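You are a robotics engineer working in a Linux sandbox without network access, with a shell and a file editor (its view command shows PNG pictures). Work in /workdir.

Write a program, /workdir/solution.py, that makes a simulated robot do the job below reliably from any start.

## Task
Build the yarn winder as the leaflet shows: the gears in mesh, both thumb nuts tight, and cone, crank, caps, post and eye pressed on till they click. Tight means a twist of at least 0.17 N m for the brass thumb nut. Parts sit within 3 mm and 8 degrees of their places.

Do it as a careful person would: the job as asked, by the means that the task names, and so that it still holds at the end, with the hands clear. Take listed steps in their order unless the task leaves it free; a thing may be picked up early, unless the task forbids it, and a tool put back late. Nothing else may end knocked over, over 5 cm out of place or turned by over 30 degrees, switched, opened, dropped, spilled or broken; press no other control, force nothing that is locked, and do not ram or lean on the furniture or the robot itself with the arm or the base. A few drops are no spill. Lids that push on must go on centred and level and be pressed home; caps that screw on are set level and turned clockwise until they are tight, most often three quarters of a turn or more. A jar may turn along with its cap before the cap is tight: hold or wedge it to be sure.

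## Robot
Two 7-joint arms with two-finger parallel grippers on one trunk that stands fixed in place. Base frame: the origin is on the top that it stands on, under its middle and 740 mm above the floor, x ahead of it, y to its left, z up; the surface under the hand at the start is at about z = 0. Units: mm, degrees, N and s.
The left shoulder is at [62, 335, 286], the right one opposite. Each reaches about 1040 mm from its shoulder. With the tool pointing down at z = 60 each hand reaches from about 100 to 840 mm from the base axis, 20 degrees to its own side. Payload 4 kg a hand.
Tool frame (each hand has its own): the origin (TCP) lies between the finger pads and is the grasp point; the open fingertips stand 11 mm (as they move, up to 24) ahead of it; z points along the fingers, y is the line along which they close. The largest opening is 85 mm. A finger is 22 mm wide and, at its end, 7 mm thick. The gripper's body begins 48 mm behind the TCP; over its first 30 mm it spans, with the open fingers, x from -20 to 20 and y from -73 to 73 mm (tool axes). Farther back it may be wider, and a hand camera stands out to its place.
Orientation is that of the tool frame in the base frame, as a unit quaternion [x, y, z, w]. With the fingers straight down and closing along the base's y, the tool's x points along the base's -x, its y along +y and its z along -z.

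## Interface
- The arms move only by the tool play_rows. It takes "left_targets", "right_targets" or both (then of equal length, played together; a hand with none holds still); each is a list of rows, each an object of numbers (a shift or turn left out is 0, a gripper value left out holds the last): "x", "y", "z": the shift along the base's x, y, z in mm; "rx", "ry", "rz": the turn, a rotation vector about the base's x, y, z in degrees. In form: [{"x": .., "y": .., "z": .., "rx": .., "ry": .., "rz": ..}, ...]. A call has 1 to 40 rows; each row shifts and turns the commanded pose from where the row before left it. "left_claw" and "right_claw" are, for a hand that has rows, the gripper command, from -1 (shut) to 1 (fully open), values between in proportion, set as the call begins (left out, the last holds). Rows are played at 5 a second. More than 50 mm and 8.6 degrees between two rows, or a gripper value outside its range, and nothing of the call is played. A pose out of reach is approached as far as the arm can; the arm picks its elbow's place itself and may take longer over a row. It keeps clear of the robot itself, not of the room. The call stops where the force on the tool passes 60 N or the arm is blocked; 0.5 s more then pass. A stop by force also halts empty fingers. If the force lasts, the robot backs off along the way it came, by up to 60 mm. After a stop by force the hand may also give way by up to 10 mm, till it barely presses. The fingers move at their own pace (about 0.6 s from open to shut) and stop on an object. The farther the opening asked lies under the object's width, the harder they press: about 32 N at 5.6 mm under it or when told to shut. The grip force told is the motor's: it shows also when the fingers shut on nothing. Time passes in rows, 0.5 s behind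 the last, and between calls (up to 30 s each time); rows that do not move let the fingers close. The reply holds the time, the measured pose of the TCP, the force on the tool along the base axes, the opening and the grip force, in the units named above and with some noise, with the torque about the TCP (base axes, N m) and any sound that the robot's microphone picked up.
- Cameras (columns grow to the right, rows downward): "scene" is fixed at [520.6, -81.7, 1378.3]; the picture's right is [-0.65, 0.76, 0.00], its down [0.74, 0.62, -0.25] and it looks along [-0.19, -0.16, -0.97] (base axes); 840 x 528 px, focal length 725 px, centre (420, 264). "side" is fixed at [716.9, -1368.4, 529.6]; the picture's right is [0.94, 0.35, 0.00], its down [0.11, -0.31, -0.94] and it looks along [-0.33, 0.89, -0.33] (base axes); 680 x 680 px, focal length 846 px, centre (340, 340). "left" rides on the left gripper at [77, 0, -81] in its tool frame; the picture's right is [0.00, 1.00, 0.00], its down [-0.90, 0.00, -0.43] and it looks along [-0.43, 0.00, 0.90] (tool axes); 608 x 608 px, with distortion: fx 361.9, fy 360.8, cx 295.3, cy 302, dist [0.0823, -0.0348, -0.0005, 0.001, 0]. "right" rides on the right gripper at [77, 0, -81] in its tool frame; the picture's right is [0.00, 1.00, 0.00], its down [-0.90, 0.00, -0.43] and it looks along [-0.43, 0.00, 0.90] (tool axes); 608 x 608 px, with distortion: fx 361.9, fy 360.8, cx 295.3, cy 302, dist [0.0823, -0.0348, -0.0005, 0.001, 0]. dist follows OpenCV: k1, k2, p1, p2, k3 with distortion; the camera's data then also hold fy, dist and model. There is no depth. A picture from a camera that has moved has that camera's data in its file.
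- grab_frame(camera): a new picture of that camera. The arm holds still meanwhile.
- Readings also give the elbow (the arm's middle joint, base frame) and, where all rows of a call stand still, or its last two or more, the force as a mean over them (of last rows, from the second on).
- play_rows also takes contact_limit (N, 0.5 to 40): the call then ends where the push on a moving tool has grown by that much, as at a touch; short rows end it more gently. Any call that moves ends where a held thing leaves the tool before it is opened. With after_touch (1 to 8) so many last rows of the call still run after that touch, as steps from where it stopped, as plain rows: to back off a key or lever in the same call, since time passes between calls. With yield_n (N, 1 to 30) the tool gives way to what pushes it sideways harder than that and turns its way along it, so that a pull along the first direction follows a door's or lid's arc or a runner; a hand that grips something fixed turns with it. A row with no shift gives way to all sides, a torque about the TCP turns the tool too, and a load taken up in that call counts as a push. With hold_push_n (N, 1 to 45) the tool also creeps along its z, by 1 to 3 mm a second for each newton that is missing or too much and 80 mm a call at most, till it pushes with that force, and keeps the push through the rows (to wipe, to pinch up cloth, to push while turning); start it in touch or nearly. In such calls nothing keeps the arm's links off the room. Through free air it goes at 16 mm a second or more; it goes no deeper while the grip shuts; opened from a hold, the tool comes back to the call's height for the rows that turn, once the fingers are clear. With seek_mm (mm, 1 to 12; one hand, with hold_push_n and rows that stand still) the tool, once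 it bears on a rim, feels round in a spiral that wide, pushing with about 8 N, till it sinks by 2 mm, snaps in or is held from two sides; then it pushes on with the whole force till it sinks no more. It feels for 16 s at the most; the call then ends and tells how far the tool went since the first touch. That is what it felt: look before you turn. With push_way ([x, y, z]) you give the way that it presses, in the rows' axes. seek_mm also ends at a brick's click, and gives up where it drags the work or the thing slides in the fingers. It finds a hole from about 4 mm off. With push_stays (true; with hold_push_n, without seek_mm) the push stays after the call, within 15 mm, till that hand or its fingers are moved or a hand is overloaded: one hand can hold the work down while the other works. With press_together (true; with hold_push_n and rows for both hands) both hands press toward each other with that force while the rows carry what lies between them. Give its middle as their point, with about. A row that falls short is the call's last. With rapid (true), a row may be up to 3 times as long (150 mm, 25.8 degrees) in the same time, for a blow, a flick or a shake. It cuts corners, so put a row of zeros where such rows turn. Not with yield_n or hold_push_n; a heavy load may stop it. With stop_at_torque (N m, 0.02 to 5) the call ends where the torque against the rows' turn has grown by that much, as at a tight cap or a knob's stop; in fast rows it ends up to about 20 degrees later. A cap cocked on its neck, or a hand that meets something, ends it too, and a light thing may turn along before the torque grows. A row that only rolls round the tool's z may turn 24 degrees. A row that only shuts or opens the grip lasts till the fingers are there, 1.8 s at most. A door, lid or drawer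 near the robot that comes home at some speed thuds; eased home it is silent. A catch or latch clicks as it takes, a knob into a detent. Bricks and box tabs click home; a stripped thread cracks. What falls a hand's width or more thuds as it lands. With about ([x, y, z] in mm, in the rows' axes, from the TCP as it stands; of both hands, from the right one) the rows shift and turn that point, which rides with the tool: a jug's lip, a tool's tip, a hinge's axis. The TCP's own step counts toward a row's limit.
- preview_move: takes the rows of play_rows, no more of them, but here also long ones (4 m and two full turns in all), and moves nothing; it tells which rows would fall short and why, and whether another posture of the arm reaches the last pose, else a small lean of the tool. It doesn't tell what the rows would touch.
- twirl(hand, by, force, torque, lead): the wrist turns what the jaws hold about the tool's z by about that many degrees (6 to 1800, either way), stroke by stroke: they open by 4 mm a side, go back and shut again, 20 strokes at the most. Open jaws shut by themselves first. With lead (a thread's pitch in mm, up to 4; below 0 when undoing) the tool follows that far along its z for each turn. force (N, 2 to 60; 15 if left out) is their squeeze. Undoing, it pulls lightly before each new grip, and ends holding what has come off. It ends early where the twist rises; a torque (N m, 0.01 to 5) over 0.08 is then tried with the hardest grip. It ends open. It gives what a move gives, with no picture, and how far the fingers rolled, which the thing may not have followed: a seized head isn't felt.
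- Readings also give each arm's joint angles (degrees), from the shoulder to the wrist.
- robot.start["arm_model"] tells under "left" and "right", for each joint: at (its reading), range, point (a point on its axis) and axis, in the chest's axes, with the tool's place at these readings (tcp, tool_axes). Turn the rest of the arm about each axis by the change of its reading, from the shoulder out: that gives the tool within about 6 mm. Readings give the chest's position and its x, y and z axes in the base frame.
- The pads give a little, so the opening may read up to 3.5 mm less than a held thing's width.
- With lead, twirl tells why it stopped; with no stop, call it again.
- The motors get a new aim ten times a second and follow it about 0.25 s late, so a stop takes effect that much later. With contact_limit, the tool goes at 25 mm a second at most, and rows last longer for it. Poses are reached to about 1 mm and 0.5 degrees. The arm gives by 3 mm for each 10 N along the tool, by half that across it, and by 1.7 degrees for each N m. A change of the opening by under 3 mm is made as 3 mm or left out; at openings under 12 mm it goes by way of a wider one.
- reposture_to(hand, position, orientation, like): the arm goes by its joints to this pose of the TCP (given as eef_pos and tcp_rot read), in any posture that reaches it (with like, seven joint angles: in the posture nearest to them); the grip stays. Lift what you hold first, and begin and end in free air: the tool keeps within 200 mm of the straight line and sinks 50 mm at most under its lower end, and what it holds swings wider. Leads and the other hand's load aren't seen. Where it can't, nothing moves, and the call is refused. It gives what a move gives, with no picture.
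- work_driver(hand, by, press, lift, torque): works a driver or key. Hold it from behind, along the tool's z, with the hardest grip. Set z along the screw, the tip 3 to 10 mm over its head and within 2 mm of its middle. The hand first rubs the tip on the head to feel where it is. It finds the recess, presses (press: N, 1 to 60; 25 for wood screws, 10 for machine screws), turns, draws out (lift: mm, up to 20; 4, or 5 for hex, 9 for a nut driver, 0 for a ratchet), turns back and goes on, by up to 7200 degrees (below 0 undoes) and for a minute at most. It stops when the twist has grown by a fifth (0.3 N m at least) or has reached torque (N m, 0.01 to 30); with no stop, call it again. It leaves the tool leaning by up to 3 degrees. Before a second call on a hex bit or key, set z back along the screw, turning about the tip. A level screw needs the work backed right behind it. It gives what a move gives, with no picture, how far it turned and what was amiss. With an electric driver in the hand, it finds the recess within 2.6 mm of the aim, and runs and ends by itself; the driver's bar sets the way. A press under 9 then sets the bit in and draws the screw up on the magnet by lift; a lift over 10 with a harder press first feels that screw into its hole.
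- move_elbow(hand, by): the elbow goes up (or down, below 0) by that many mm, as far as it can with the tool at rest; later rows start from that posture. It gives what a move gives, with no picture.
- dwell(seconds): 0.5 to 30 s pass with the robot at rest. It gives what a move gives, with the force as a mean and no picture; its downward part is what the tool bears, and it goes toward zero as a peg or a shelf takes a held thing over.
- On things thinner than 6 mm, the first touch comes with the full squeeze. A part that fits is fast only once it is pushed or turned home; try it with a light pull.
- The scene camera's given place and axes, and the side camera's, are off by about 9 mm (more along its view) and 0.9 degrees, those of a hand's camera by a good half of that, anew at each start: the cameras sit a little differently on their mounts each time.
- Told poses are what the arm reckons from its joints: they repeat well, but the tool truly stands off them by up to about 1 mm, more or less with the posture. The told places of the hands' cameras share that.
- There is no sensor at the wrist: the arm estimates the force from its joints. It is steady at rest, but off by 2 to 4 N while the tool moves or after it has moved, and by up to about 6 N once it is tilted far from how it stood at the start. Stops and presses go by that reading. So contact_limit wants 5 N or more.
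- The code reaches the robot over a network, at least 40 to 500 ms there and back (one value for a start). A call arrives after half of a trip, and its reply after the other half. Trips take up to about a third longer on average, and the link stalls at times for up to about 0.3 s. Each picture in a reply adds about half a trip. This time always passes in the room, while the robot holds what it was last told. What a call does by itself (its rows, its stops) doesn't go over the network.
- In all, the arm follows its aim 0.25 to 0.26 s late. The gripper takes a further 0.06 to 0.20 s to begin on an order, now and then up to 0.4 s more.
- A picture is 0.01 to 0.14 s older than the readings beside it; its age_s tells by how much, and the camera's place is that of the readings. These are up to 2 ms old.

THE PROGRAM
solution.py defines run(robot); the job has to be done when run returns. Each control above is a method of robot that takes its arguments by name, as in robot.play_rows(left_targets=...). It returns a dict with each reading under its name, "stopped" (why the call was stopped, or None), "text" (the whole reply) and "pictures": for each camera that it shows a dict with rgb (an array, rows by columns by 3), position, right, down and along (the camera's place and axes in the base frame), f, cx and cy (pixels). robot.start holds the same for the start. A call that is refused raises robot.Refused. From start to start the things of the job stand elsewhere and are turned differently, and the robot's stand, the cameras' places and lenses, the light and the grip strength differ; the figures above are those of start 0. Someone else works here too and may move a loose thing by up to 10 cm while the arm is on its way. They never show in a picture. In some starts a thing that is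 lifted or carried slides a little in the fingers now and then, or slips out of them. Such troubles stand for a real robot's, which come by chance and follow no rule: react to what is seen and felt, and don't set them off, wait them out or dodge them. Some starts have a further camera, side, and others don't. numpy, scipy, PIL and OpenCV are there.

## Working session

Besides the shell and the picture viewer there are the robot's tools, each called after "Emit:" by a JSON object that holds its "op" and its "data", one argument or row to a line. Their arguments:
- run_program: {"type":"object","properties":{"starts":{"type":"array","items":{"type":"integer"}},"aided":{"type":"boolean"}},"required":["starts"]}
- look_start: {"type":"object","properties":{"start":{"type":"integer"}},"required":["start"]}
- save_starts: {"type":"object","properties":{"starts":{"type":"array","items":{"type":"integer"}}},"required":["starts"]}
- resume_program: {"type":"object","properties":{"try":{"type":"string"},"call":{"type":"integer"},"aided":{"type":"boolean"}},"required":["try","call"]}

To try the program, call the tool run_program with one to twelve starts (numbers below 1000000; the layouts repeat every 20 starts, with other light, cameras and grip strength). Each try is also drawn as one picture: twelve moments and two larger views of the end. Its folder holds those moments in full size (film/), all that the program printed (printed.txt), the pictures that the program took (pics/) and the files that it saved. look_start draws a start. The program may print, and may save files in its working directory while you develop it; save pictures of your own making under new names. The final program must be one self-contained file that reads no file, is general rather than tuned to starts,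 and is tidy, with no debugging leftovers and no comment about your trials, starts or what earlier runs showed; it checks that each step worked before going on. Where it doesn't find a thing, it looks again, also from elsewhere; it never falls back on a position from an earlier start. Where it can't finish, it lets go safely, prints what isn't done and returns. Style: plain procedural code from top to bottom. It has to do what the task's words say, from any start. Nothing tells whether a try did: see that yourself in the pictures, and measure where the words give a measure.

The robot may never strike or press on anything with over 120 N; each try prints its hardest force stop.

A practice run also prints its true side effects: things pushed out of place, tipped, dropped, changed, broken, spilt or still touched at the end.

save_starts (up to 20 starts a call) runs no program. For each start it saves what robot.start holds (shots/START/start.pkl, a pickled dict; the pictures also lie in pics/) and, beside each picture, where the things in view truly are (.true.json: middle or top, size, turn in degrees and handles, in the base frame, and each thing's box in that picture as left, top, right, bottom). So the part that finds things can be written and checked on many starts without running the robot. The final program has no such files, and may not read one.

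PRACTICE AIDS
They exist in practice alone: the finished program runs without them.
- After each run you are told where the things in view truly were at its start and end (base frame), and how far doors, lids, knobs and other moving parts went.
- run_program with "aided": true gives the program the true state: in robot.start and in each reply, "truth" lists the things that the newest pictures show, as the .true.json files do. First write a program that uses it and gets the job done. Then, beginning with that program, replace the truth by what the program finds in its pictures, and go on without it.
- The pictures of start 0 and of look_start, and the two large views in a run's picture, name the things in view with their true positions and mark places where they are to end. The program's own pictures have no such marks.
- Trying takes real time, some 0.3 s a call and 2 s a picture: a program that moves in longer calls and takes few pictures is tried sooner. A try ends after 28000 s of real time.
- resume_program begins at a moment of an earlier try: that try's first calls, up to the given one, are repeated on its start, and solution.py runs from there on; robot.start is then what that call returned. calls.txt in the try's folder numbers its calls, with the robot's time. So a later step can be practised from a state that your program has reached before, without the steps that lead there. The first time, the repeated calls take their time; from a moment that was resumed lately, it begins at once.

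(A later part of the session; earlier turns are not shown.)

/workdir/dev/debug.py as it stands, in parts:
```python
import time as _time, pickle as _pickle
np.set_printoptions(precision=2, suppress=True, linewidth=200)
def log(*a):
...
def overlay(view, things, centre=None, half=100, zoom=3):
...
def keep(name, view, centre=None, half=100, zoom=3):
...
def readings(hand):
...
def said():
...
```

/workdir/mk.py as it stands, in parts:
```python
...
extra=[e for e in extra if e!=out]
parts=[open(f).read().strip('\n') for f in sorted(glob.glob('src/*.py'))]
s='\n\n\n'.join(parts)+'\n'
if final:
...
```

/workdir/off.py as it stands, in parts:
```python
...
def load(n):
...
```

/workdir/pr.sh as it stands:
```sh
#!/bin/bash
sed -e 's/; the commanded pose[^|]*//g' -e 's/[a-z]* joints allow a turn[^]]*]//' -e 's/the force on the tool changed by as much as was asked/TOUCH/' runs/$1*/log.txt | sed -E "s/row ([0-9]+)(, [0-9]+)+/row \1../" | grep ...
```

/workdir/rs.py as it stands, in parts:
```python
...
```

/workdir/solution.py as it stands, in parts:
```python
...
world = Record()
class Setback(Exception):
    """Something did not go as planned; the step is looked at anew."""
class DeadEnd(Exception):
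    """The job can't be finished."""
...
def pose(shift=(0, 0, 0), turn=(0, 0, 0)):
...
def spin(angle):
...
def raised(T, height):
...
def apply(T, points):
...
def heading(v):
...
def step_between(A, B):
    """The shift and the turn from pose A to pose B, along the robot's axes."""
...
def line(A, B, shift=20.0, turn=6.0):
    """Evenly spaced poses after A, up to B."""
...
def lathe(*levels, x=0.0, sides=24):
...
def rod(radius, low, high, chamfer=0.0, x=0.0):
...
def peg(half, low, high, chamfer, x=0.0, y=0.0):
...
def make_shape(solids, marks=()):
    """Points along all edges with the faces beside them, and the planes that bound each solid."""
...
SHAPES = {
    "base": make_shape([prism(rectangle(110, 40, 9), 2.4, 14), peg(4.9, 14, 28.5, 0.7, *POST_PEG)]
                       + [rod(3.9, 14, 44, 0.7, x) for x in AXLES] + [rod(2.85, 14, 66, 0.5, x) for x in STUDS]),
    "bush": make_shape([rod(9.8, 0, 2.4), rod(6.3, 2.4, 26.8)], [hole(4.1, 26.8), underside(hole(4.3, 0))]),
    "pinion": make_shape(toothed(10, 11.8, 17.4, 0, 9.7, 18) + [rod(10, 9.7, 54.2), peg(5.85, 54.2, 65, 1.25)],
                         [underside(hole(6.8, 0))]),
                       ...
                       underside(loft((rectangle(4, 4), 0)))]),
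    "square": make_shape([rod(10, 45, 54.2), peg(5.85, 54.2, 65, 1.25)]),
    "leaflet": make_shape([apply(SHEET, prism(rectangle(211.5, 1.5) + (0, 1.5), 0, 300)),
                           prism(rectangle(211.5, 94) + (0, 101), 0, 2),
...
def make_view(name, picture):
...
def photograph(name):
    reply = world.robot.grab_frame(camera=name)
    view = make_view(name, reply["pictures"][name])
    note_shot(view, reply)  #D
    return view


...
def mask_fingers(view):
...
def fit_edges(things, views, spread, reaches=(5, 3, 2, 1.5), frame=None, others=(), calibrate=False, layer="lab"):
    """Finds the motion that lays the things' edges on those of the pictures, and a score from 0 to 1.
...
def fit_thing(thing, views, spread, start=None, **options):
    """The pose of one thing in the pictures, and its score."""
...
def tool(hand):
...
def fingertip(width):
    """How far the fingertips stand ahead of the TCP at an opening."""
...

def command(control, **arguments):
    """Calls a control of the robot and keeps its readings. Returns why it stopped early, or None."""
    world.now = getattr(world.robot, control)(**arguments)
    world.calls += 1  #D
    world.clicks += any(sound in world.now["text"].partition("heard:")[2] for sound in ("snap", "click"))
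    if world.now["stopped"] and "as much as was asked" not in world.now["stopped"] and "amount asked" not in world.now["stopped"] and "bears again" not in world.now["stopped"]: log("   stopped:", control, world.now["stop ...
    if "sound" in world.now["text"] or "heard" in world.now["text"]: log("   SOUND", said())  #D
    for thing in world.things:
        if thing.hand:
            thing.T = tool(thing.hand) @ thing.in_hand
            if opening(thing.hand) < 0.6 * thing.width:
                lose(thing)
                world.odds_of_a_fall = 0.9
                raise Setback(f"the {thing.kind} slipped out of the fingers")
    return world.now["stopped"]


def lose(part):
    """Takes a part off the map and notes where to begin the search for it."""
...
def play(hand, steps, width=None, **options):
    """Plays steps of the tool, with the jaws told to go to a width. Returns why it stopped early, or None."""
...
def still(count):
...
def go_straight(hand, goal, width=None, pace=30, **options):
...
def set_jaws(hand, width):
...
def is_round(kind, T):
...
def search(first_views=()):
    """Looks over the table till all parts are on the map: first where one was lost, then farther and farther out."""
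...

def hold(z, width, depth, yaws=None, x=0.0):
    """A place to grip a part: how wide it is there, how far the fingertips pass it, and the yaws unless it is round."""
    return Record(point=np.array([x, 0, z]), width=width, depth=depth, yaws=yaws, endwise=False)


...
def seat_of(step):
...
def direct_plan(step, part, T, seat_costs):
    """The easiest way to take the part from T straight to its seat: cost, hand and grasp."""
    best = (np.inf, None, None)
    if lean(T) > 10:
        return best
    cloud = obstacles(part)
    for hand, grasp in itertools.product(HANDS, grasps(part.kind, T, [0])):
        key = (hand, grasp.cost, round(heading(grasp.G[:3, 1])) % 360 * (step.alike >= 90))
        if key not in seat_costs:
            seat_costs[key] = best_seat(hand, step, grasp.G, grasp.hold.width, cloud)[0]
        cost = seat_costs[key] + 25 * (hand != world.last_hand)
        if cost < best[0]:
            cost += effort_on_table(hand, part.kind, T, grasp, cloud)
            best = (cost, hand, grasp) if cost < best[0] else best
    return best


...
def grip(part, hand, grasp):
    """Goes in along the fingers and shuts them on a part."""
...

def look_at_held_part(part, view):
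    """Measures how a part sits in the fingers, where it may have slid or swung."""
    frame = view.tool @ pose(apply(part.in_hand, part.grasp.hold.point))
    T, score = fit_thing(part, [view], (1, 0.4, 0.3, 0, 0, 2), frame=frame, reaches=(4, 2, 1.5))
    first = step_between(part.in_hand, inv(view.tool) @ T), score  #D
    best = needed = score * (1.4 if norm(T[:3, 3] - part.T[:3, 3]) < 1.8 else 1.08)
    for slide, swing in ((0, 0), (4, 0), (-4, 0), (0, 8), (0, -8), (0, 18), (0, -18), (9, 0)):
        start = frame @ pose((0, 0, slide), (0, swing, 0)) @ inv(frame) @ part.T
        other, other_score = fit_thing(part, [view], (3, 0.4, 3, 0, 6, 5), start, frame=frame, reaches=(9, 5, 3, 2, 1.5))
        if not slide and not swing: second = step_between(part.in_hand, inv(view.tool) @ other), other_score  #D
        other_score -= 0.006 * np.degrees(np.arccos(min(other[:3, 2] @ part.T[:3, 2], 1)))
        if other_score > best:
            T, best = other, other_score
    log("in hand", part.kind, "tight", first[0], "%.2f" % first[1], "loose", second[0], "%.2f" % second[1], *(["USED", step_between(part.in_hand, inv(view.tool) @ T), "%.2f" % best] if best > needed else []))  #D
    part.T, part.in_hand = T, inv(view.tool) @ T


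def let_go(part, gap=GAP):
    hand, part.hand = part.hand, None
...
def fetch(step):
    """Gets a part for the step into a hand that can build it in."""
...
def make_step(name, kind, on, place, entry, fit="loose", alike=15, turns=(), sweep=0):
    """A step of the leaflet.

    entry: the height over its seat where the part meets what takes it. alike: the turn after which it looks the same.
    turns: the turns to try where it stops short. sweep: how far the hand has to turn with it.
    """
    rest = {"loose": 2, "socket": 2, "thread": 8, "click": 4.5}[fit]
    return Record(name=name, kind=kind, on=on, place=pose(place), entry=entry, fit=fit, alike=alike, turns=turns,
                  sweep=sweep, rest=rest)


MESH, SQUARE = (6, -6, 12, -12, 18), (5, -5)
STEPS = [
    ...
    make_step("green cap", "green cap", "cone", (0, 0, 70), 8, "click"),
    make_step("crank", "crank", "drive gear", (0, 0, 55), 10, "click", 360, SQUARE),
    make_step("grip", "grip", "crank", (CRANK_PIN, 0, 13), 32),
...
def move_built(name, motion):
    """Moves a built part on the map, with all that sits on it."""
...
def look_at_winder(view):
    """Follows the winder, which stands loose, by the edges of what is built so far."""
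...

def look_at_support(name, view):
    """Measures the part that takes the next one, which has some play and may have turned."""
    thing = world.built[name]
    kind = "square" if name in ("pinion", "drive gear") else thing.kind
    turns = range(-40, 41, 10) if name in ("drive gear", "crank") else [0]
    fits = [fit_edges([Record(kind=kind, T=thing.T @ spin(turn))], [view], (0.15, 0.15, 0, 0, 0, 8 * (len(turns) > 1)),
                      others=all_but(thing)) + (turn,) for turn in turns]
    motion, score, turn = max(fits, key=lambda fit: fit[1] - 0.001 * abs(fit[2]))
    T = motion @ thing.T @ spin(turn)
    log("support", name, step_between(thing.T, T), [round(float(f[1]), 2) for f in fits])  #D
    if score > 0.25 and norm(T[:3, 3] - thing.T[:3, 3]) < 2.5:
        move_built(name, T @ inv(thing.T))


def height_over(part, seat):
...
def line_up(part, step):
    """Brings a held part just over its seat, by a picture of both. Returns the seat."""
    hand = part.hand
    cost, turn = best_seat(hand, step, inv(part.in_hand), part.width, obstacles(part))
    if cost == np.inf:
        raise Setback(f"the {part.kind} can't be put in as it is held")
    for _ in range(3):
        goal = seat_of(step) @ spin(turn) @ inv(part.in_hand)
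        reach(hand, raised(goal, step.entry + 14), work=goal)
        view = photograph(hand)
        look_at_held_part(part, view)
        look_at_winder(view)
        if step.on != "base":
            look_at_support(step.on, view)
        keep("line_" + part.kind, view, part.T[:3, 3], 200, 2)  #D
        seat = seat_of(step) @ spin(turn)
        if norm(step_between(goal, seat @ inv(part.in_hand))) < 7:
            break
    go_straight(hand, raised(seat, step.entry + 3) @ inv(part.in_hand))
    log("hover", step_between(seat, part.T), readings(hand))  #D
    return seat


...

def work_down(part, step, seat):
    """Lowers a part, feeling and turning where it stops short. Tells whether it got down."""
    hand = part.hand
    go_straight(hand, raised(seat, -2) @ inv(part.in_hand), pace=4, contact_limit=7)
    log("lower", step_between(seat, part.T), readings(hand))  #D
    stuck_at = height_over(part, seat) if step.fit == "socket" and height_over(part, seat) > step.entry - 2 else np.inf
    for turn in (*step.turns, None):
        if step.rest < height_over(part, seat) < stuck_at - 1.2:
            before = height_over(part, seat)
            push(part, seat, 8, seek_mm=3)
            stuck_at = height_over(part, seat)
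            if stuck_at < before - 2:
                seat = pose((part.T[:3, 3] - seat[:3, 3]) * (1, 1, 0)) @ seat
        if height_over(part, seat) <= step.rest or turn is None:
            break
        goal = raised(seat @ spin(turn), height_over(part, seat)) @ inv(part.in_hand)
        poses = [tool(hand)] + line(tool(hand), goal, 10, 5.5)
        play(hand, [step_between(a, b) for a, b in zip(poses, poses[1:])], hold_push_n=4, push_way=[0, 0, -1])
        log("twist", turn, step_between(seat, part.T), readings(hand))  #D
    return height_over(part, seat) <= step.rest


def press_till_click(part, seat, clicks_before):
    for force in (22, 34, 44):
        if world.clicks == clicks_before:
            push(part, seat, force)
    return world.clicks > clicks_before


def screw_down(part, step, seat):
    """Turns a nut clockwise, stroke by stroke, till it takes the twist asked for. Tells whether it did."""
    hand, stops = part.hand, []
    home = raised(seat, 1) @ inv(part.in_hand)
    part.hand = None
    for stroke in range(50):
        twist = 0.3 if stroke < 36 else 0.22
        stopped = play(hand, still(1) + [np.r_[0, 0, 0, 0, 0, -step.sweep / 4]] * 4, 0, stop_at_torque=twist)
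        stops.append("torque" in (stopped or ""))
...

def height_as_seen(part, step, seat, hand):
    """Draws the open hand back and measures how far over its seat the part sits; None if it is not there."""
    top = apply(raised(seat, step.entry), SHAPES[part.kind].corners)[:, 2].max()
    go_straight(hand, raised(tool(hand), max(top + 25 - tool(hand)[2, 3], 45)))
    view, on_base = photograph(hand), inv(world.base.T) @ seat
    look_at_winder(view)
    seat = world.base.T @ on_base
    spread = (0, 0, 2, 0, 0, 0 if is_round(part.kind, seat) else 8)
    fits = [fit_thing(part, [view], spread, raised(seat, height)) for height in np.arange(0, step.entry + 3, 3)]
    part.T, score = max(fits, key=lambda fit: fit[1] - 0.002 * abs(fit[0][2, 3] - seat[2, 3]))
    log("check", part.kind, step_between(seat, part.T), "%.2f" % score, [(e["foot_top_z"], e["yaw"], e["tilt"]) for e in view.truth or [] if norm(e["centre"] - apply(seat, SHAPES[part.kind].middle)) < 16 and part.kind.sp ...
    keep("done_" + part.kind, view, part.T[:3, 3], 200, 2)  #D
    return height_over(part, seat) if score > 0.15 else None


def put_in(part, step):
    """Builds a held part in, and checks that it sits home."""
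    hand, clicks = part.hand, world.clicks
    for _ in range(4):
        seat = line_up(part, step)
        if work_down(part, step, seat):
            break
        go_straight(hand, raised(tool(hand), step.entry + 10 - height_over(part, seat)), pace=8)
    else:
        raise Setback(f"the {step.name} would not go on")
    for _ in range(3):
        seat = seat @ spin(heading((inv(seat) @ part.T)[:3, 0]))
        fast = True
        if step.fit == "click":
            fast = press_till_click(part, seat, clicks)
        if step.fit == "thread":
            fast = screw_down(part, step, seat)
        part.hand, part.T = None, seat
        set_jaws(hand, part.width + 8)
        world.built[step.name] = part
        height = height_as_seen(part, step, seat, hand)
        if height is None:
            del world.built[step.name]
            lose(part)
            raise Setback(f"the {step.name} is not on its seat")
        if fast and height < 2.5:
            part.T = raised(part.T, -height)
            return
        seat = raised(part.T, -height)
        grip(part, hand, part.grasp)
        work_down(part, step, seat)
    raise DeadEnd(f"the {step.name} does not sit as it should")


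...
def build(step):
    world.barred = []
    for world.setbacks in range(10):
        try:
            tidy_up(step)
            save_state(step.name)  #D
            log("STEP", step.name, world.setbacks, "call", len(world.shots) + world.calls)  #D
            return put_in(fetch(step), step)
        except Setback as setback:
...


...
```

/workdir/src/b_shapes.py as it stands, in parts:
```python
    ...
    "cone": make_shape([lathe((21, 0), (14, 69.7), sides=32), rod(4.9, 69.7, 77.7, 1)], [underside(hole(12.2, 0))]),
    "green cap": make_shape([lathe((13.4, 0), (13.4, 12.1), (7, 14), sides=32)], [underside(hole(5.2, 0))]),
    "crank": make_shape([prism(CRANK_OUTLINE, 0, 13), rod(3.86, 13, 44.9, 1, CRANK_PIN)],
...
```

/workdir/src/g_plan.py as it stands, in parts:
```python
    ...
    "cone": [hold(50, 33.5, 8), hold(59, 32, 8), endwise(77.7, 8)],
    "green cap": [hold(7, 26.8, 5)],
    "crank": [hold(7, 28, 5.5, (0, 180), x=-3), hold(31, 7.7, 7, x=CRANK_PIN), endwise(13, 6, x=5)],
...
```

View /workdir/v/a.png

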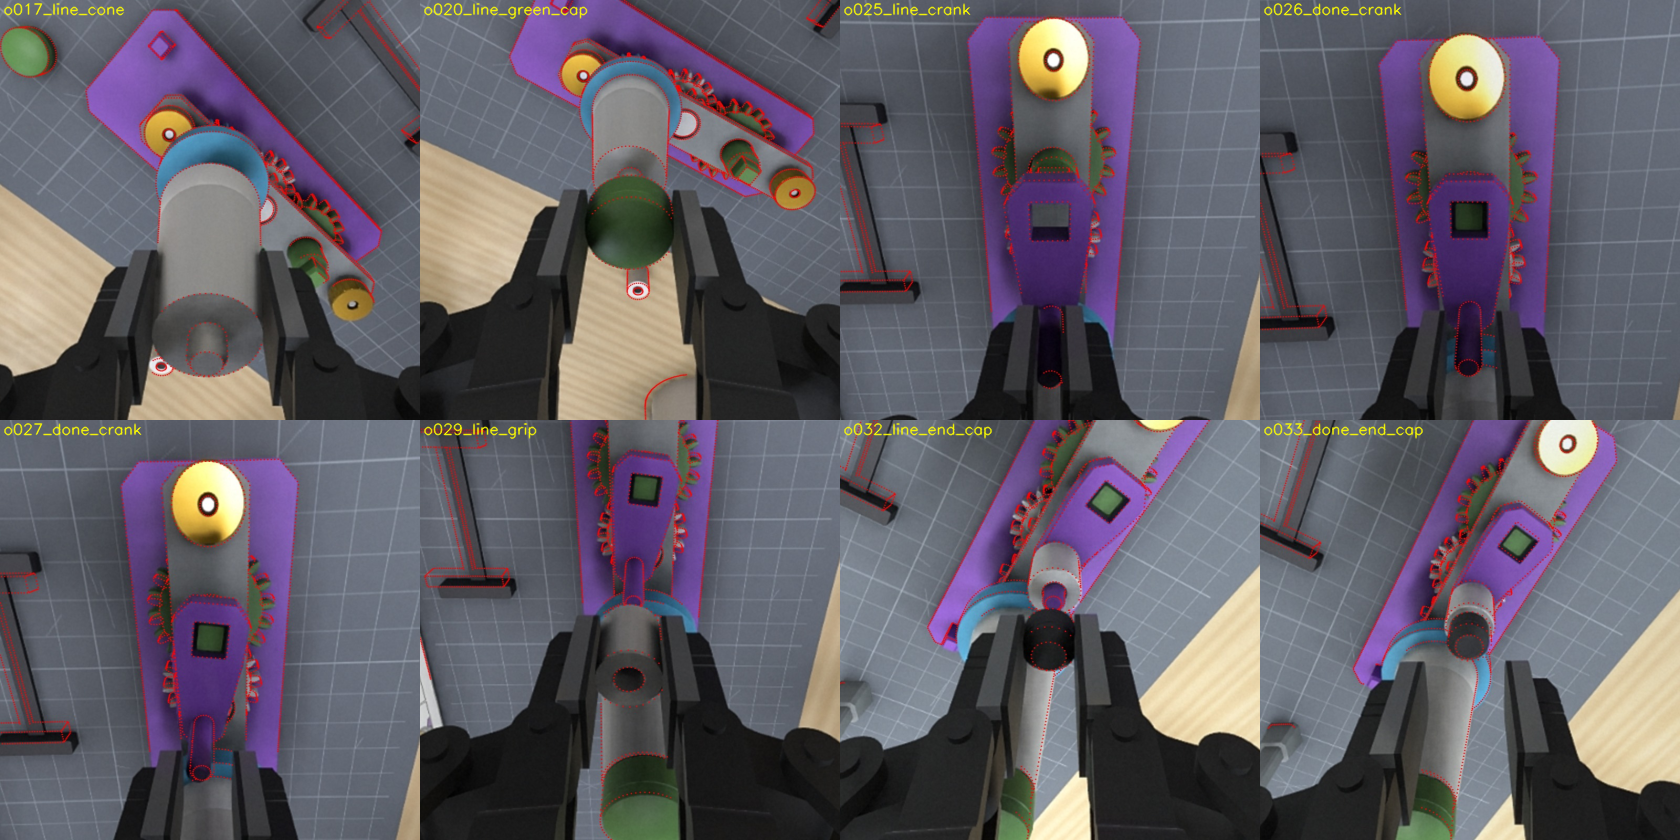

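```bash
cd /workdir && cat > ed.py <<'EOF'
def sub(path, old, new):
    path = path if '/' in path else [f for f in __import__('glob').glob('src/*.py') if f.startswith('src/'+path)][0]
    s=open(path).read(); assert s.count(old)==1, (path, old[:60], s.count(old)); open(path,'w').write(s.replace(old,new))
def func(path, name, new):
    """replace top-level function"""
    import re
    path = path if '/' in path else [f for f in __import__('glob').glob('src/*.py') if f.startswith('src/'+path)][0]
    s=open(path).read()
    m=re.search(r'^def '+name+r'\(.*?(?=^\S|\Z)', s, re.S|re.M); m=re.search(r'^def '+name+r'\(.*\n(?:(?:[ \t].*)?\n)*', s, re.M); assert m,(path,name)
    open(path,'w').write(s[:m.start()]+(new.strip('\n')+'\n\n\n' if new.strip() else '')+s[m.end():])
EOF
python3 - <<'EOF'
from ed import *
sub('b_','''    "square": make_shape([rod(10, 45, 54.2), peg(5.85, 54.2, 65, 1.25)]),\n''','')
sub('i_','''    rest = {"loose": 2, "socket": 2, "thread": 8, "click": 4.5}[fit]''','''    rest = {"loose": 2, "socket": 2, "thread": 8, "click": 4}[fit]''')
sub('i_','''MESH, SQUARE = (6, -6, 12, -12, 18), (5, -5)''','''MESH, SQUARE = (6, -6, 12, -12, 18), (5, -5)''')
sub('i_','''"click", 360, SQUARE),''','''"click", 360, (10, -10, 20, -20, 32, -32, 45)),''')
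func('i_','look_at_support','''
def look_at_support(step, view):
    """Measures the part that takes the next one, which has some play and may have turned."""
    if step.on in ("base", "pinion"):
        return
    thing = world.built[step.on]
    turns = {"drive gear": range(-8, 9, 4), "crank": range(-30, 31, 5)}.get(step.on, [0])
    fits = [fit_thing(thing, [view], (0.15, 0.15, 0, 0, 0, 8 * (len(turns) > 1)), thing.T @ spin(turn)) for turn in turns]
    T, score = max(fits, key=lambda fit: fit[1] - 0.001 * abs(step_between(thing.T, fit[0])[5]))
    log("support", step.on, step_between(thing.T, T), [round(float(f[1]), 2) for f in fits])  #D
    if score > 0.25 and norm(T[:3, 3] - thing.T[:3, 3]) < 2.5:
        move_built(step.on, T @ inv(thing.T))
''')
sub('i_','''        if step.on != "base":
            look_at_support(step.on, view)
''','''        look_at_support(step, view)
''')
func('i_','push','''
def push(hand, force, steps=still(4), **options):
    play(hand, steps, hold_push_n=force, push_way=[0, 0, -1], **options)
    log("push", force, options, readings(hand), said()[-60:])  #D
''')
func('i_','work_down','''
def work_down(part, step, seat):
    """Lowers a part, feeling and turning where it stops short. Tells whether it got in."""
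    hand = part.hand
    go_straight(hand, raised(seat, -2) @ inv(part.in_hand), pace=4, contact_limit=7)
    log("lower", step_between(seat, part.T), readings(hand))  #D
    stuck_at = height_over(part, seat) if step.fit == "socket" and height_over(part, seat) > step.entry - 2 else np.inf
    for turn in (*step.turns, None):
        if step.rest < height_over(part, seat) < stuck_at - 1.2:
            before = height_over(part, seat)
            push(hand, 8, seek_mm=3)
            log("sought", step_between(seat, part.T))  #D
            stuck_at = height_over(part, seat)
            if stuck_at < before - 2:
                seat = pose((part.T[:3, 3] - seat[:3, 3]) * (1, 1, 0)) @ seat
        if height_over(part, seat) <= min(step.rest + 3, step.entry - 3) or turn is None:
            break
        goal = raised(seat @ spin(turn), height_over(part, seat)) @ inv(part.in_hand)
        poses = [tool(hand)] + line(tool(hand), goal, 10, 5.5)
        push(hand, 4, [step_between(a, b) for a, b in zip(poses, poses[1:])])
        log("twist", turn, step_between(seat, part.T))  #D
    return height_over(part, seat) <= min(step.rest + 3, step.entry - 3)


def lift_off(part, step, seat):
    go_straight(part.hand, raised(tool(part.hand), step.entry + 10 - height_over(part, seat)), pace=8)


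def put_on(part, step):
    """Gets a held part onto what takes it. Returns its seat, turned as the part is."""
    for _ in range(4):
        seat = line_up(part, step)
        if work_down(part, step, seat):
            return seat @ spin(heading((inv(seat) @ part.T)[:3, 0]))
        lift_off(part, step, seat)
    raise Setback(f"the {step.name} would not go on")
''')
func('i_','press_till_click','''
def press_till_click(part, hand, clicks_before):
    """Presses on the top of a part with the shut fingers, harder and harder."""
    above, corners = tool(hand), SHAPES[part.kind].corners
    top = apply(part.T, (0, 0, corners[norm(corners[:, :2], axis=1) < 20, 2].max()))
    goal = pose(top - above[:3, 3]) @ raised(above, fingertip(0))
    set_jaws(hand, 0)
    go_straight(hand, raised(goal, 6))
    go_straight(hand, raised(goal, -6), pace=4, contact_limit=7)
    for force in (26, 35, 44):
        if world.clicks == clicks_before:
            push(hand, force)
            log("pressed", step_between(goal, tool(hand)))  #D
    go_straight(hand, above)
    set_jaws(hand, part.width + 8)
''')
func('i_','height_as_seen','''
def height_as_seen(part, step, seat, hand):
    """Lets go, draws the hand back and measures how far over its seat the part sits."""
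    part.hand, part.T, world.built[step.name] = None, seat, part
    set_jaws(hand, part.width + 8)
    top = apply(raised(seat, step.entry), SHAPES[part.kind].corners)[:, 2].max()
    go_straight(hand, raised(tool(hand), max(top + 30 - tool(hand)[2, 3], 0, 45 - norm(step_between(tool(hand), seat @ part.grasp.G)[:3]))))
    view = photograph(hand)
    look_at_winder(view)
    if step.on == "crank":
        look_at_support(step, view)
    seat = part.T
    spread = (0, 0, 2, 0, 0, 0 if is_round(part.kind, seat) else 8)
    fits = [fit_thing(part, [view], spread, raised(seat, height)) for height in np.arange(0, step.entry + 3, 3)]
    T, score = max(fits, key=lambda fit: fit[1] - 0.002 * abs(fit[0][2, 3] - seat[2, 3]))
    log("check", part.kind, step_between(seat, T), "%.2f" % score, [(e["foot_top_z"], e["yaw"], e["tilt"]) for e in view.truth or [] if norm(e["centre"] - apply(seat, SHAPES[part.kind].middle)) < 16 and part.kind.split()[-1] in e["name"]])  #D
    keep("done_" + part.kind, view, part.T[:3, 3], 200, 2)  #D
    if score < 0.15:
        lose(world.built.pop(step.name))
        raise Setback(f"the {step.name} is not on its seat")
    part.T = raised(T, seat[2, 3] - T[2, 3])
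    return T[2, 3] - seat[2, 3]


def grip_again(part, step, hand, height):
    """Takes hold of a part that sits too high. Returns its seat."""
    seat = world.built.pop(step.name).T
    part.T = raised(seat, height)
    grip(part, hand, part.grasp)
    return seat
''')
func('i_','put_in','''
def put_in(part, step):
    """Builds a held part in, and checks that it sits home."""
    hand, clicks = part.hand, world.clicks
    for _ in range(3):
        seat = put_on(part, step)
        if step.fit == "click" and world.clicks == clicks:
            push(hand, 20)
            log("pushed", step_between(seat, part.T))  #D
        height = height_as_seen(part, step, seat, hand)
        if step.fit == "click" and world.clicks == clicks and height < step.entry - 2:
            press_till_click(part, hand, clicks)
            height = height_as_seen(part, step, part.T, hand)
        if world.clicks > clicks if step.fit == "click" else height < 4:
            part.T = part.T @ spin(-step.alike * round(heading((inv(seat_of(step)) @ part.T)[:3, 0]) / step.alike))
            return
        lift_off(part, step, grip_again(part, step, hand, height))
    raise Setback(f"the {step.name} does not sit as it should")


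def screw_in(part, step):
    """Screws a held nut down tight, and checks that it sits home."""
    hand, seat = part.hand, put_on(part, step)
    for tries_left in (2, 1, 0):
        tight = screw_down(part, step, seat)
        height = height_as_seen(part, step, seat, hand)
        if tight and height < 2.5:
            return
        if tries_left:
            seat = grip_again(part, step, hand, height)
    raise DeadEnd(f"the {step.name} does not get tight")
''')
sub('i_','''            return put_in(fetch(step), step)''','''            return screw_in(fetch(step), step) if step.fit == "thread" else put_in(fetch(step), step)''')
sub('g_','''def hold(z, width, depth, yaws=None, x=0.0):''','''def hold(z, width, depth, yaws=None, x=0.0):''')
sub('g_','''        key = (hand, grasp.cost,''','''        if abs(grasp.hold.point[0]) > 10:
            continue
        key = (hand, grasp.cost,''')
func('h_','look_at_held_part','''
def look_at_held_part(part, view):
    """Measures how a part sits in the fingers, where it may have slid or swung."""
    frame, reaches = view.tool @ pose(apply(part.in_hand, part.grasp.hold.point)), (9, 5, 3, 2, 1.5)
    fits = [fit_thing(part, [view], (1.5, 0.4, 0.3, 0, 0, 2), frame=frame, reaches=reaches[skip:]) for skip in (0, 2)]
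    T, score = max(fits, key=lambda fit: fit[1])
    first = step_between(part.in_hand, inv(view.tool) @ T), score  #D
    best = needed = score * (1.35 if norm(T[:3, 3] - part.T[:3, 3]) < 2 else 1.1)
    for slide, swing in ((0, 0), (4, 0), (-4, 0), (0, 8), (0, -8), (0, 18), (0, -18), (9, 0)):
        start = frame @ pose((0, 0, slide), (0, swing, 0)) @ inv(frame) @ part.T
        other, other_score = fit_thing(part, [view], (3, 0.4, 3, 0, 6, 5), start, frame=frame, reaches=reaches)
        if not slide and not swing: second = step_between(part.in_hand, inv(view.tool) @ other), other_score  #D
        other_score -= 0.006 * np.degrees(np.arccos(min(other[:3, 2] @ part.T[:3, 2], 1)))
        if other_score > best:
            T, best = other, other_score
    log("in hand", part.kind, first[0], "%.2f" % first[1], *(["USED", step_between(part.in_hand, inv(view.tool) @ T), "%.2f" % best] if best > needed else ["loose %.2f" % second[1]]))  #D
    part.T, part.in_hand = T, inv(view.tool) @ T
''')
sub('e_','''    world.clicks += any(sound in world.now["text"].partition("heard:")[2] for sound in ("snap", "click"))
''','''    listen(world.now)
''')
sub('e_','''def command(control''','''def listen(reply):
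    world.clicks += any(sound in reply["text"].partition("heard:")[2] for sound in ("snap", "click"))


def command(control''')
sub('c_','''    view = make_view(name, reply''','''    listen(reply)
    view = make_view(name, reply''')
EOF
sed -i 's/^np.set_printoptions(precision=2/np.set_printoptions(precision=1/' dev/debug.py
cat > t30.py <<'EOF'
import pickle,sys
exec(open('solution.py').read())
d=pickle.load(open('runs/023_start3/state_crank_0.pkl','rb')); vars(world).update(d)
shots=pickle.load(open('runs/023_start3/shots.pkl','rb'))
def mk(s):
    v=Record(**s); sm=cv2.GaussianBlur(v.rgb.astype(np.float32)/255,(0,0),0.6); v.lab=cv2.cvtColor(sm,cv2.COLOR_RGB2Lab); v.size=np.array(sm.shape[1::-1]); v.clear=np.ones(sm.shape[:2],np.uint8); mask_fingers(v); return v
cap=world.built['green cap']
d0=pickle.load(open('runs/023_start3/state_green_cap_0.pkl','rb')); T0=[t.T for t in d0['things'] if t.kind=='green cap'][0]
for name,lv in [('old',((13.4,0),(13.4,12.1),(7,14))),('a',((13.9,0),(13.9,10),(7,14))),('b',((13.9,0),(13.9,9),(12,12),(7,14))),('c',((13.9,0),(13.9,8),(12,11.5),(7,14))),('d',((13.9,0),(13.9,6),(12,11),(7,14))),('e',((13.9,0),(13.9,10),(11,13),(5,15)))]:
    SHAPES['green cap']=make_shape([lathe(*lv,sides=32)])
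    out=[]
    for i,T in ((18,T0),(16,T0),(20,cap.T),(28,cap.T),(31,cap.T)):
        v=mk(shots[i]); m,s=fit_edges([Record(kind='green cap',T=T)],[v],(3,3,.05,0,0,0),(8,5,3,2,1.5)); out.append((round(float(s),2),(m@T-T)[:2,3].round(1).tolist()))
    print(name,out)
v=mk(shots[18]); world.things=[]; im=overlay(v,[],T0[:3,3]+(0,0,7),50,5); v=mk(shots[16]); im2=overlay(v,[],T0[:3,3]+(0,0,7),50,5); v=mk(shots[14]); im3=overlay(v,[],T0[:3,3]+(0,0,7),50,5); cv2.imwrite('v/a.png',np.hstack([im,im2,im3])[...,::-1])
EOF
python3 mk.py && OMP_NUM_THREADS=1 python3 t30.py
```

```text
solution.py 1946 lines
old [(0.56, [0.7, 0.1]), (0.68, [0.5, -0.2]), (0.57, [0.5, 0.2]), (0.44, [-0.1, 0.3]), (0.57, [-2.4, 0.0])]
a [(0.58, [0.2, 0.5]), (0.62, [0.1, 0.1]), (0.58, [0.0, -0.0]), (0.39, [-0.6, 0.7]), (0.55, [-2.1, 0.5])]
b [(0.43, [-0.4, 0.8]), (0.47, [-0.2, 0.3]), (0.38, [-1.0, -0.6]), (0.35, [-0.6, 0.7]), (0.46, [-2.2, 0.6])]
c [(0.39, [-0.8, 1.1]), (0.45, [-0.8, 0.7]), (0.36, [-1.3, -0.8]), (0.5, [-0.5, 0.7]), (0.45, [-3.6, 1.1])]
d [(0.26, [0.2, 0.5]), (0.34, [0.0, 0.2]), (0.32, [0.1, -0.0]), (0.36, [-0.5, 0.8]), (0.46, [-2.1, 0.5])]
e [(0.58, [0.2, 0.5]), (0.62, [0.1, 0.1]), (0.58, [0.0, -0.0]), (0.42, [-0.6, 0.7]), (0.57, [-2.1, 0.5])]
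```

View /workdir/v/a.png

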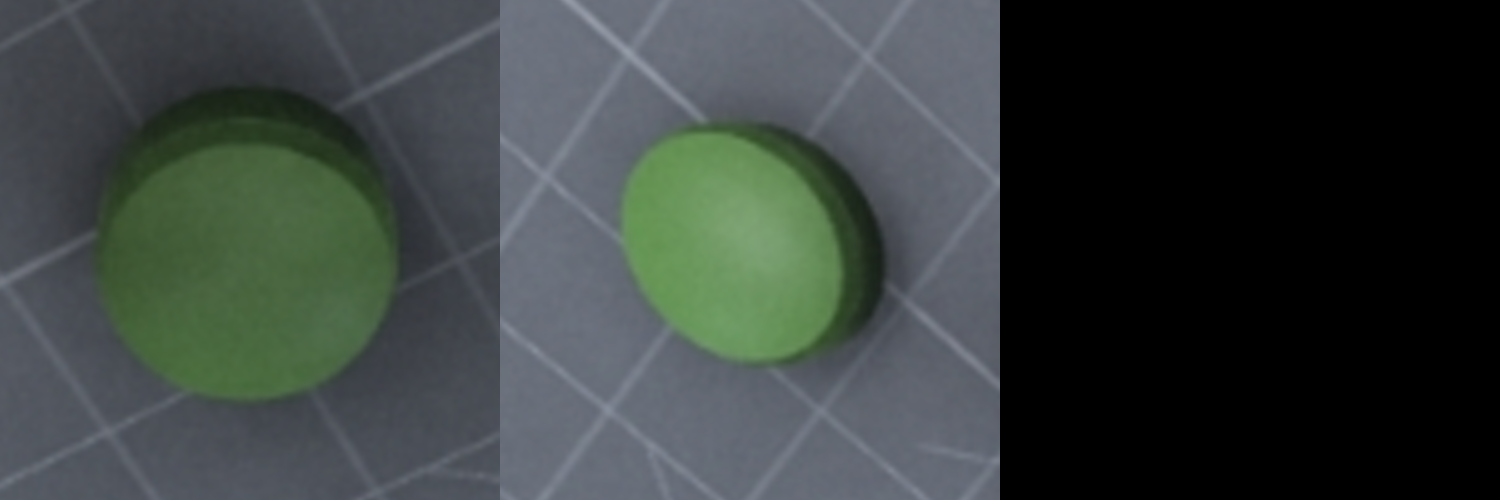

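```bash
cd /workdir && python3 - <<'EOF'
s=open('t30.py').read()
import re
s=re.sub(r"for name,lv in \[.*\]:\n","for name,lv in [((r,h),((13.9,0),(13.9,7),(r,h),(7,14))) for r in (12.6,13,13.4) for h in (11.3,12,12.6)]:\n",s)
open('t30.py','w').write(s)
EOF
OMP_NUM_THREADS=1 python3 t30.py
```

```text
(12.6, 11.3) [(0.44, [0.2, 0.4]), (0.61, [0.1, 0.2]), (0.38, [0.1, -0.0]), (0.32, [-0.1, 1.8]), (0.54, [-3.2, 1.9])]
(12.6, 12) [(0.5, [0.1, 0.5]), (0.65, [-0.0, 0.3]), (0.45, [-0.1, -0.1]), (0.53, [-0.5, 0.7]), (0.69, [-2.8, 0.8])]
(12.6, 12.6) [(0.53, [0.2, 0.5]), (0.65, [0.0, 0.2]), (0.56, [-0.0, -0.1]), (0.57, [-0.5, 0.7]), (0.59, [-2.2, 0.6])]
(13, 11.3) [(0.68, [0.0, 0.6]), (0.85, [-0.1, 0.3]), (0.51, [-0.4, -0.2]), (0.48, [-0.4, 2.2]), (0.66, [-2.9, 2.2])]
(13, 12) [(0.71, [0.3, 0.4]), (0.87, [0.1, 0.1]), (0.64, [-0.0, -0.0]), (0.65, [-0.5, 1.1]), (0.77, [-2.3, 0.9])]
(13, 12.6) [(0.66, [0.5, 0.3]), (0.83, [0.3, -0.0]), (0.63, [0.2, 0.1]), (0.68, [-0.6, 0.3]), (0.72, [-1.9, 0.1])]
(13.4, 11.3) [(0.62, [0.2, 0.4]), (0.73, [0.1, 0.2]), (0.63, [0.0, -0.1]), (0.51, [-0.6, 2.5]), (0.56, [-2.2, 0.7])]
(13.4, 12) [(0.57, [0.2, 0.5]), (0.7, [-0.0, 0.3]), (0.6, [0.2, 0.1]), (0.56, [-0.6, 0.8]), (0.66, [-2.1, 0.5])]
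(13.4, 12.6) [(0.54, [0.2, 0.5]), (0.67, [-0.0, 0.2]), (0.49, [0.1, -0.0]), (0.62, [-0.6, 0.6]), (0.6, [-2.1, 0.5])]
```

```bash
cd /workdir && python3 - <<'EOF'
from ed import *
sub('b_','lathe((13.4, 0), (13.4, 12.1), (7, 14), sides=32)','lathe((13.9, 0), (13.9, 7), (13.1, 12.1), (7, 14), sides=32)')
sub('g_','hold(7, 26.8, 5)','hold(7, 27.9, 5)')
import pickle, numpy as np
d=pickle.load(open('runs/023_start3/state_crank_0.pkl','rb'))
g=d['built']['drive gear']; g.T=g.T@np.diag([-1,-1,1,1.]); d['count']=430
pickle.dump(d,open('v/st.pkl','wb'))
EOF
sed -n 428,432p runs/023*/calls.txt; python3 rs.py v/st.pkl crank
```

```text
428 1017.5 s play_rows
429 1018.7 s play_rows
430 1019.1 s grab_frame
431 1022.8 s preview_move
432 1028.8 s play_rows
solution.py 1960 lines
```

Emit:
{"op": "resume_program", "data": {
  "try": "023_start3",
  "call": 430,
  "aided": true
}}

```text
start 3: the program ran to its end; ended at 1338 s after 154 calls; force stops 0; side effects: none; picture: runs/024_start3/film.png
truly, at the start (base frame, mm): brass bush middle [447.0, 6.0, 14.0], turned 105.0 degrees; brass bush middle [332.0, 182.0, 14.0], turned 28.0 degrees; brass bush middle [222.0, 84.0, 14.0], turned -12.0 degrees; blue pinion middle [464.0, 102.0, 33.0], turned 129.0 degrees; white double gear middle [157.0, 109.0, 19.0], turned 161.0 degrees; green drive gear middle [346.0, -354.0, 33.0], turned -4.0 degrees; black spacer middle [175.0, -10.0, 16.0], turned -176.0 degrees; black spacer middle [339.0, -452.0, 16.0], turned -48.0 degrees; grey bridge plate middle [486.0, -115.0, 16.0], turned -90.0 degrees; white crank grip middle [202.0, -174.0, 12.0], turned -114.0 degrees; blue platter middle [410.0, 222.0, 14.0], turned -130.0 degrees; brass thumb nut middle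 [501.0, -447.0, 7.0], turned -179.0 degrees; brass thumb nut middle [437.0, -289.0, 7.0], turned 140.0 degrees; purple crank middle [600.0, -381.0, 12.0], turned -45.0 degrees; black end cap middle [431.0, -447.0, 7.0], turned 44.0 degrees; white yarn cone middle [575.0, 181.0, 17.0], turned -178.0 degrees
truly, at the end (base frame, mm): blue pinion middle [368.0, -70.0, 50.0], turned 102.0 degrees; white double gear middle [368.0, -110.0, 36.0], turned -95.0 degrees; green drive gear middle [367.0, -152.0, 50.0], turned 93.0 degrees; black spacer middle [367.0, -193.0, 30.0], turned -130.0 degrees; black spacer middle [368.0, -40.0, 30.0], turned -93.0 degrees; grey bridge plate middle [368.0, -116.0, 50.0], turned -90.0 degrees; white crank grip middle [368.0, -186.0, 97.0], turned -171.0 degrees; blue platter middle [368.0, -71.0, 86.0], turned -168.0 degrees; brass thumb nut middle [368.0, -40.0, 61.0], turned -33.0 degrees; brass thumb nut middle [367.0, -194.0, 61.0], turned -105.0 degrees; purple crank middle [367.0, -167.0, 95.0], turned -89.0 degrees; black end cap middle [368.0, -187.0, 115.0], turned -2.0 degrees; white yarn cone middle [368.0, -71.0, 122.0], turned 133.0 degrees; green cone cap middle [368.0, -70.0, 161.0], turned -156.0 degrees; grey guide post middle [390.0, -8.0, 65.0], turned -90.0 degrees; green yarn eye middle [390.0, -8.0, 122.0], turned 91.0 degrees
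```

```bash
cd /workdir; W=170 ./pr.sh 024; cat runs/024*/printed.txt
```

```text
[1019s c430 p0] STEP crank 0 call 430
[1019s c430 p0] detour crank right 45 (606.6,-353.2,13.1) yaw -45.4 lean 90.0 to (309.7,121.1,-0.1) yaw -120.0 lean 0.0
[1027s c432 p1] look crank [-1.  -1.3  0.2 -0.   0.  -0. ] fit 0.94 share 1.01 score 0.80
[1033s c435 p1] grip crank right tilt 45 [-0.9  0.1  0.2 -0.   0.  -0.4] F [1.29, 0.31, -0.41] M [-0.19, 0.0, 0.01] w 8.1 g 33.1
[1050s c440 p2] in hand crank [ 0.6  0.  -0.2 -0.  -0.   0.6] 0.71 loose 0.77
[1054s c442 p2] set down crank [ 0.2  0.   0.2  0.1  0.  -0.3] F [2.1, 2.6, 0.1] M [-0.21, -0.01, 0.49] w 8.1 g 32.7
[1062s c446 p3] look crank [ 1.2 -0.4  0.3  0.   0.  -0.8] fit 0.89 share 1.01 score 0.65
[1068s c449 p3] grip crank right tilt 0 [-0.5 -0.  -0.1  0.1 -0.1  0.1] F [-0.83, 1.87, 1.45] M [-0.31, -0.26, 0.1] w 26.0 g 32.7
[1075s c452 p4] in hand crank [-0.8  0.1 -0.1  0.  -0.  -0.7] 0.63 loose 0.65
[1075s c452 p4] winder [-0.6 -0.9  0.   0.   0.  -0.1] 0.58
[1075s c452 p4] support drive gear [-0.1 -0.3  0.   0.   0.   0.9] [0.31, 0.29, 0.53, 0.53, 0.31]
[1078s c453 p4] hover [ 0.1 -0.3 12.6 -0.  -0.   0. ] F [-0.7, 0.4, 2.0] M [-0.2, -0.22, -0.07] w 26.0 g 32.4
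[1080s c454 p4] lower [-0.2  0.1  2.  -0.  -0.  -0.1] F [0.6, 0.3, 1.2] M [-0.27, -0.01, 0.01] w 26.0 g 32.6
[1082s c455 p4] push 20 {} F [-2.7, -1.01, 17.11] M [-0.45, 0.11, 0.02] w 26.0 g 32.5 
[1082s c455 p4] pushed [ 0.3  0.3  1.6 -0.1  0.1  0.2]
[1085s c457 p5] winder [-0.1 -1.   0.   0.   0.   0.1] 0.62
[1085s c457 p5] check crank [ 0.   0.   1.   0.   0.  -0.1] 0.42 [([73.0, 118.0], -91.0, 0)]
[1092s c461 p5]    SOUND heard: snap
[1092s c461 p5] push 26 {} F [-2.1, -2.47, 19.67] M [-0.09, -0.17, 0.02] w 0.0 g 22.3 heard: snap
[1092s c461 p5] pressed [ 1.   0.2 -0.3  0.1 -0.1  0. ]
[1097s c465 p6] winder [-0.2  0.1  0.   0.   0.  -0. ] 0.61
[1097s c465 p6] check crank [ 0.   0.  -0.5  0.   0.  -0.1] 0.47 [([72.0, 117.0], -91.0, 0)]
[1097s c465 p6] STEP grip 0 call 471
[1119s c470 p7] look grip [0.7 1.3 0.  0.  0.  0. ] fit 0.79 share 1.01 score 0.72
[1125s c473 p7] grip grip left tilt 0 [ 0.3 -0.7 -0.3  0.1 -0.4 -0. ] F [-1.12, -0.41, 1.19] M [0.07, -0.33, 0.01] w 20.0 g 32.5
[1130s c476 p8] in hand grip [-1.1 -0.6  0.   0.  -0.  -0. ] 0.50 loose 0.62
[1130s c476 p8] winder [0.5 1.8 0.  0.  0.  0.1] 0.63
[1130s c476 p8] support crank [-0.  0.  0.  0.  0.  0.] [0.17, 0.21, 0.18, 0.14, 0.18, 0.17, 0.37, 0.12, 0.2, 0.12, 0.13, 0.17, 0.11]
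[1133s c477 p8] hover [-0.4  0.3 35.9 -0.3 -0.1 -0.1] F [-0.2, -1.8, 1.3] M [0.3, -0.11, -0.02] w 19.6 g 33.0
[1136s c478 p8] lower [-0.6 -0.5 -0.1  0.2 -0.1  0.4] F [-0.7, -1.2, 3.9] M [0.32, -0.01, 0.05] w 19.6 g 33.0
[1139s c480 p9] winder [ 0.   0.4  0.   0.   0.  -0.1] 0.66
[1139s c480 p9] support crank [ 0.   0.1  0.   0.   0.  -0. ] [0.23, 0.24, 0.26, 0.28, 0.4, 0.54, 0.62, 0.61, 0.39, 0.24, 0.24, 0.26, 0.24]
[1139s c480 p9] check grip [ 0.  0. -0.  0.  0.  0.] 0.69 [([85.0, 109.0], -173.0, 0)]
[1139s c480 p9] STEP end cap 0 call 489
[1159s c484 p10] look end cap [-0.5  0.1  0.   0.   0.   0. ] fit 0.66 share 1.01 score 0.50
[1164s c487 p10] grip end cap right tilt 0 [-0.4  0.  -0.3  0.1 -0.   0.4] F [0.04, 0.19, 0.74] M [0.02, -0.16, 0.01] w 16.0 g 33.0
[1169s c490 p11] in hand end cap [-1.1 -0.3 -0.1  0.   0.  -0. ] 0.55 loose 0.57
[1169s c490 p11] winder [-0.7 -0.9  0.   0.   0.  -0. ] 0.62
[1169s c490 p11] support crank [0.  0.1 0.  0.  0.  0.2] [0.2, 0.25, 0.28, 0.21, 0.31, 0.37, 0.38, 0.31, 0.21, 0.24, 0.26, 0.19, 0.23]
[1172s c491 p11] hover [ 0.1 -0.5 10.   0.2  0.  -0.1] F [-0.6, 0.7, 2.7] M [-0.19, -0.21, -0.06] w 16.0 g 32.3
[1174s c492 p11] lower [ 0.8 -0.2  0.6  0.  -0.1 -0.1] F [-1.7, 0.4, 6.2] M [-0.35, -0.36, 0.06] w 16.0 g 32.9
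[1175s c493 p11]    SOUND heard: snap
[1175s c493 p11] push 20 {} F [-2.06, -2.03, 16.75] M [-0.17, -0.13, 0.0] w 16.0 g 32.8 heard: snap
[1175s c493 p11] pushed [ 2.1 -1.7 -1.   0.  -0.3  0. ]
[1178s c495 p12] winder [0.  0.4 0.  0.  0.  0. ] 0.57
[1178s c495 p12] support crank [-0.  -0.   0.   0.   0.  -1.2] [0.23, 0.3, 0.27, 0.29, 0.44, 0.55, 0.51, 0.5, 0.41, 0.31, 0.28, 0.25, 0.22]
[1178s c495 p12] check end cap [ 0.   0.  -0.6  0.   0.   0. ] 0.18 [([109.0, 122.0], -2.0, 1)]
[1178s c495 p12] STEP post 0 call 507
[1186s c497 p13] look post [-1.3 -1.7  0.1  0.   0.  -1.3] fit 0.75 share 1.01 score 0.44
[1192s c500 p13] grip post right tilt 0 [ 0.   0.3  0.5 -0.3  0.3 -0.5] F [0.19, 0.14, 0.73] M [-0.16, -0.11, 0.08] w 14.0 g 32.8
[1196s c503 p14] in hand post [-0.3  0.5 -0.  -0.   0.   0.5] 0.45 loose 0.46
[1196s c503 p14] winder [ 0.8 -1.1  0.   0.   0.   0.1] 0.72
[1199s c504 p14] hover [-0.6 -0.4 17.2  0.1  0.1 -0.2] F [0.3, 0.6, 0.9] M [-0.22, -0.06, 0.05] w 14.0 g 32.3
[1201s c505 p14] lower [-0.2 -0.2  1.5  0.1 -0.   0.3] F [0.4, 1.7, 1.9] M [-0.35, -0.02, 0.03] w 14.0 g 33.1
[1203s c506 p14]    SOUND heard: snap
[1203s c506 p14] push 20 {} F [-2.98, -1.16, 15.67] M [-0.54, 0.17, 0.04] w 14.0 g 33.0 heard: snap
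[1203s c506 p14] pushed [-0.4  0.1  0.1  0.2  0.1 -0.2]
[1205s c508 p15] winder [-0.2 -0.3  0.   0.   0.   0. ] 0.63
[1205s c508 p15] check post [ 0.   0.   1.1  0.   0.  -0.4] 0.43 [([14.0, 115.0], -90.0, 0)]
[1205s c508 p15] STEP eye 0 call 523
[1205s c508 p15] detour eye right 90 (172.0,-355.2,7.0) yaw -84.7 lean 90.0 to (259.9,45.9,7.0) yaw 75.3 lean 90.0
[1213s c510 p16] look eye [ 0.2  0.4 -0.1 -0.   0.   4.1] fit 0.91 share 1.01 score 0.45
[1220s c513 p16] grip eye right tilt 90 [-0.4 -0.5  0.6 -0.3  0.1  0. ] F [0.35, 2.63, 0.26] M [-0.42, -0.15, 0.32] w 31.6 g 32.8
[1229s c516 p17] in hand eye [-2.7  1.  -0.   0.   0.   1.8] 0.36 USED [-1.1  1.2 -3.1  0.  -4.   1.7] 0.63
[1233s c518 p17] set down eye [ 0.5  0.2  3.1 -0.  -0.3  0.1] F [-0.3, -0.6, 3.6] M [-0.01, -0.09, -0.08] w 31.6 g 32.9
[1235s c520 p17] detour eye left -60 (259.9,45.9,7.0) yaw 75.3 lean 90.0 to (359.8,96.3,-0.1) yaw 40.0 lean 0.0
[1258s c525 p18] look eye [2.5 2.7 0.1 0.  0.  0.3] fit 0.82 share 1.01 score 0.45
[1264s c528 p18] grip eye left tilt -60 [-0.1 -0.2  0.7 -0.1  0.1 -0.4] F [-0.29, -0.8, 1.94] M [-0.23, -0.11, 0.02] w 18.9 g 32.5
[1271s c531 p19] in hand eye [-1.2  0.7 -0.   0.   0.  -1.2] 0.24 USED [ 1.8 -0.4 -6.5  0.  -1.1  0.8] 0.36
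[1275s c533 p19] set down eye [-0.6  0.2  1.4  0.1 -0.1  0.1] F [-0.9, 0.7, 1.7] M [0.07, -0.2, 0.02] w 18.9 g 32.4
[1284s c537 p20] look eye [-2.8  0.5  0.   0.   0.   2.3] fit 0.91 share 1.01 score 0.32
[1290s c540 p20] grip eye left tilt 0 [-0.  -0.2  0.6  0.   0.   0. ] F [-0.57, -2.84, 2.84] M [0.35, -0.16, -0.04] w 18.9 g 32.4
[1295s c543 p21] in hand eye [-0.5 -0.3 -0.   0.  -0.  -0.5] 0.31 USED [ 2.5  0.1 -5.5  0.  -2.   1.9] 0.41
[1295s c543 p21] winder [ 0.3  1.5  0.   0.   0.  -0. ] 0.64
[1295s c543 p21] support post [-0.1 -0.1  0.   0.   0.   0. ] [0.36]
[1298s c544 p21] hover [-0.5 -0.5 14.9  0.   0.2 -0. ] F [-2.0, 0.5, 9.1] M [0.07, -0.08, 0.02] w 18.9 g 32.5
[1299s c545 p21] lower [-0.2 -0.8 14.3  0.   0.1 -0. ] F [-1.2, -1.9, -0.4] M [0.33, -0.26, -0.02] w 18.9 g 33.2
[1317s c546 p21] push 8 {'seek_mm': 3} F [-0.51, -0.47, 9.21] M [0.42, -0.1, -0.01] w 18.9 g 33.0 the left tool went since the first touch: [2.8, 3.6, -4.6]
[1317s c546 p21] sought [ 2.9  2.5  5.7  0.1  0.  -0.8]
[1318s c547 p21] push 20 {} F [-6.47, 5.9, 17.52] M [0.24, -0.18, -0.02] w 18.9 g 33.0 
[1318s c547 p21] pushed [ 4.6  2.   4.8 -0.2 -0.3  0.2]
[1322s c549 p22] winder [-0.2 -0.2  0.   0.   0.  -0. ] 0.63
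[1322s c549 p22] check eye [ 0.   0.   1.9  0.   0.  -3. ] 0.21 []
[1329s c553 p22]    SOUND heard: snap
[1329s c553 p22] push 26 {} F [-1.57, -1.18, 19.58] M [0.35, -0.06, 0.04] w 0.0 g 26.2 heard: snap
[1329s c553 p22] pressed [ 1.6 -1.3 -0.1 -0.4 -0.2 -0. ]
[1334s c557 p23] winder [ 0.3 -0.1  0.   0.   0.  -0. ] 0.64
[1334s c557 p23] check eye [ 0.  0. -0.  0.  0. -2.] 0.27 []
[1338s c561 p23] END real 353 cpu 32
```

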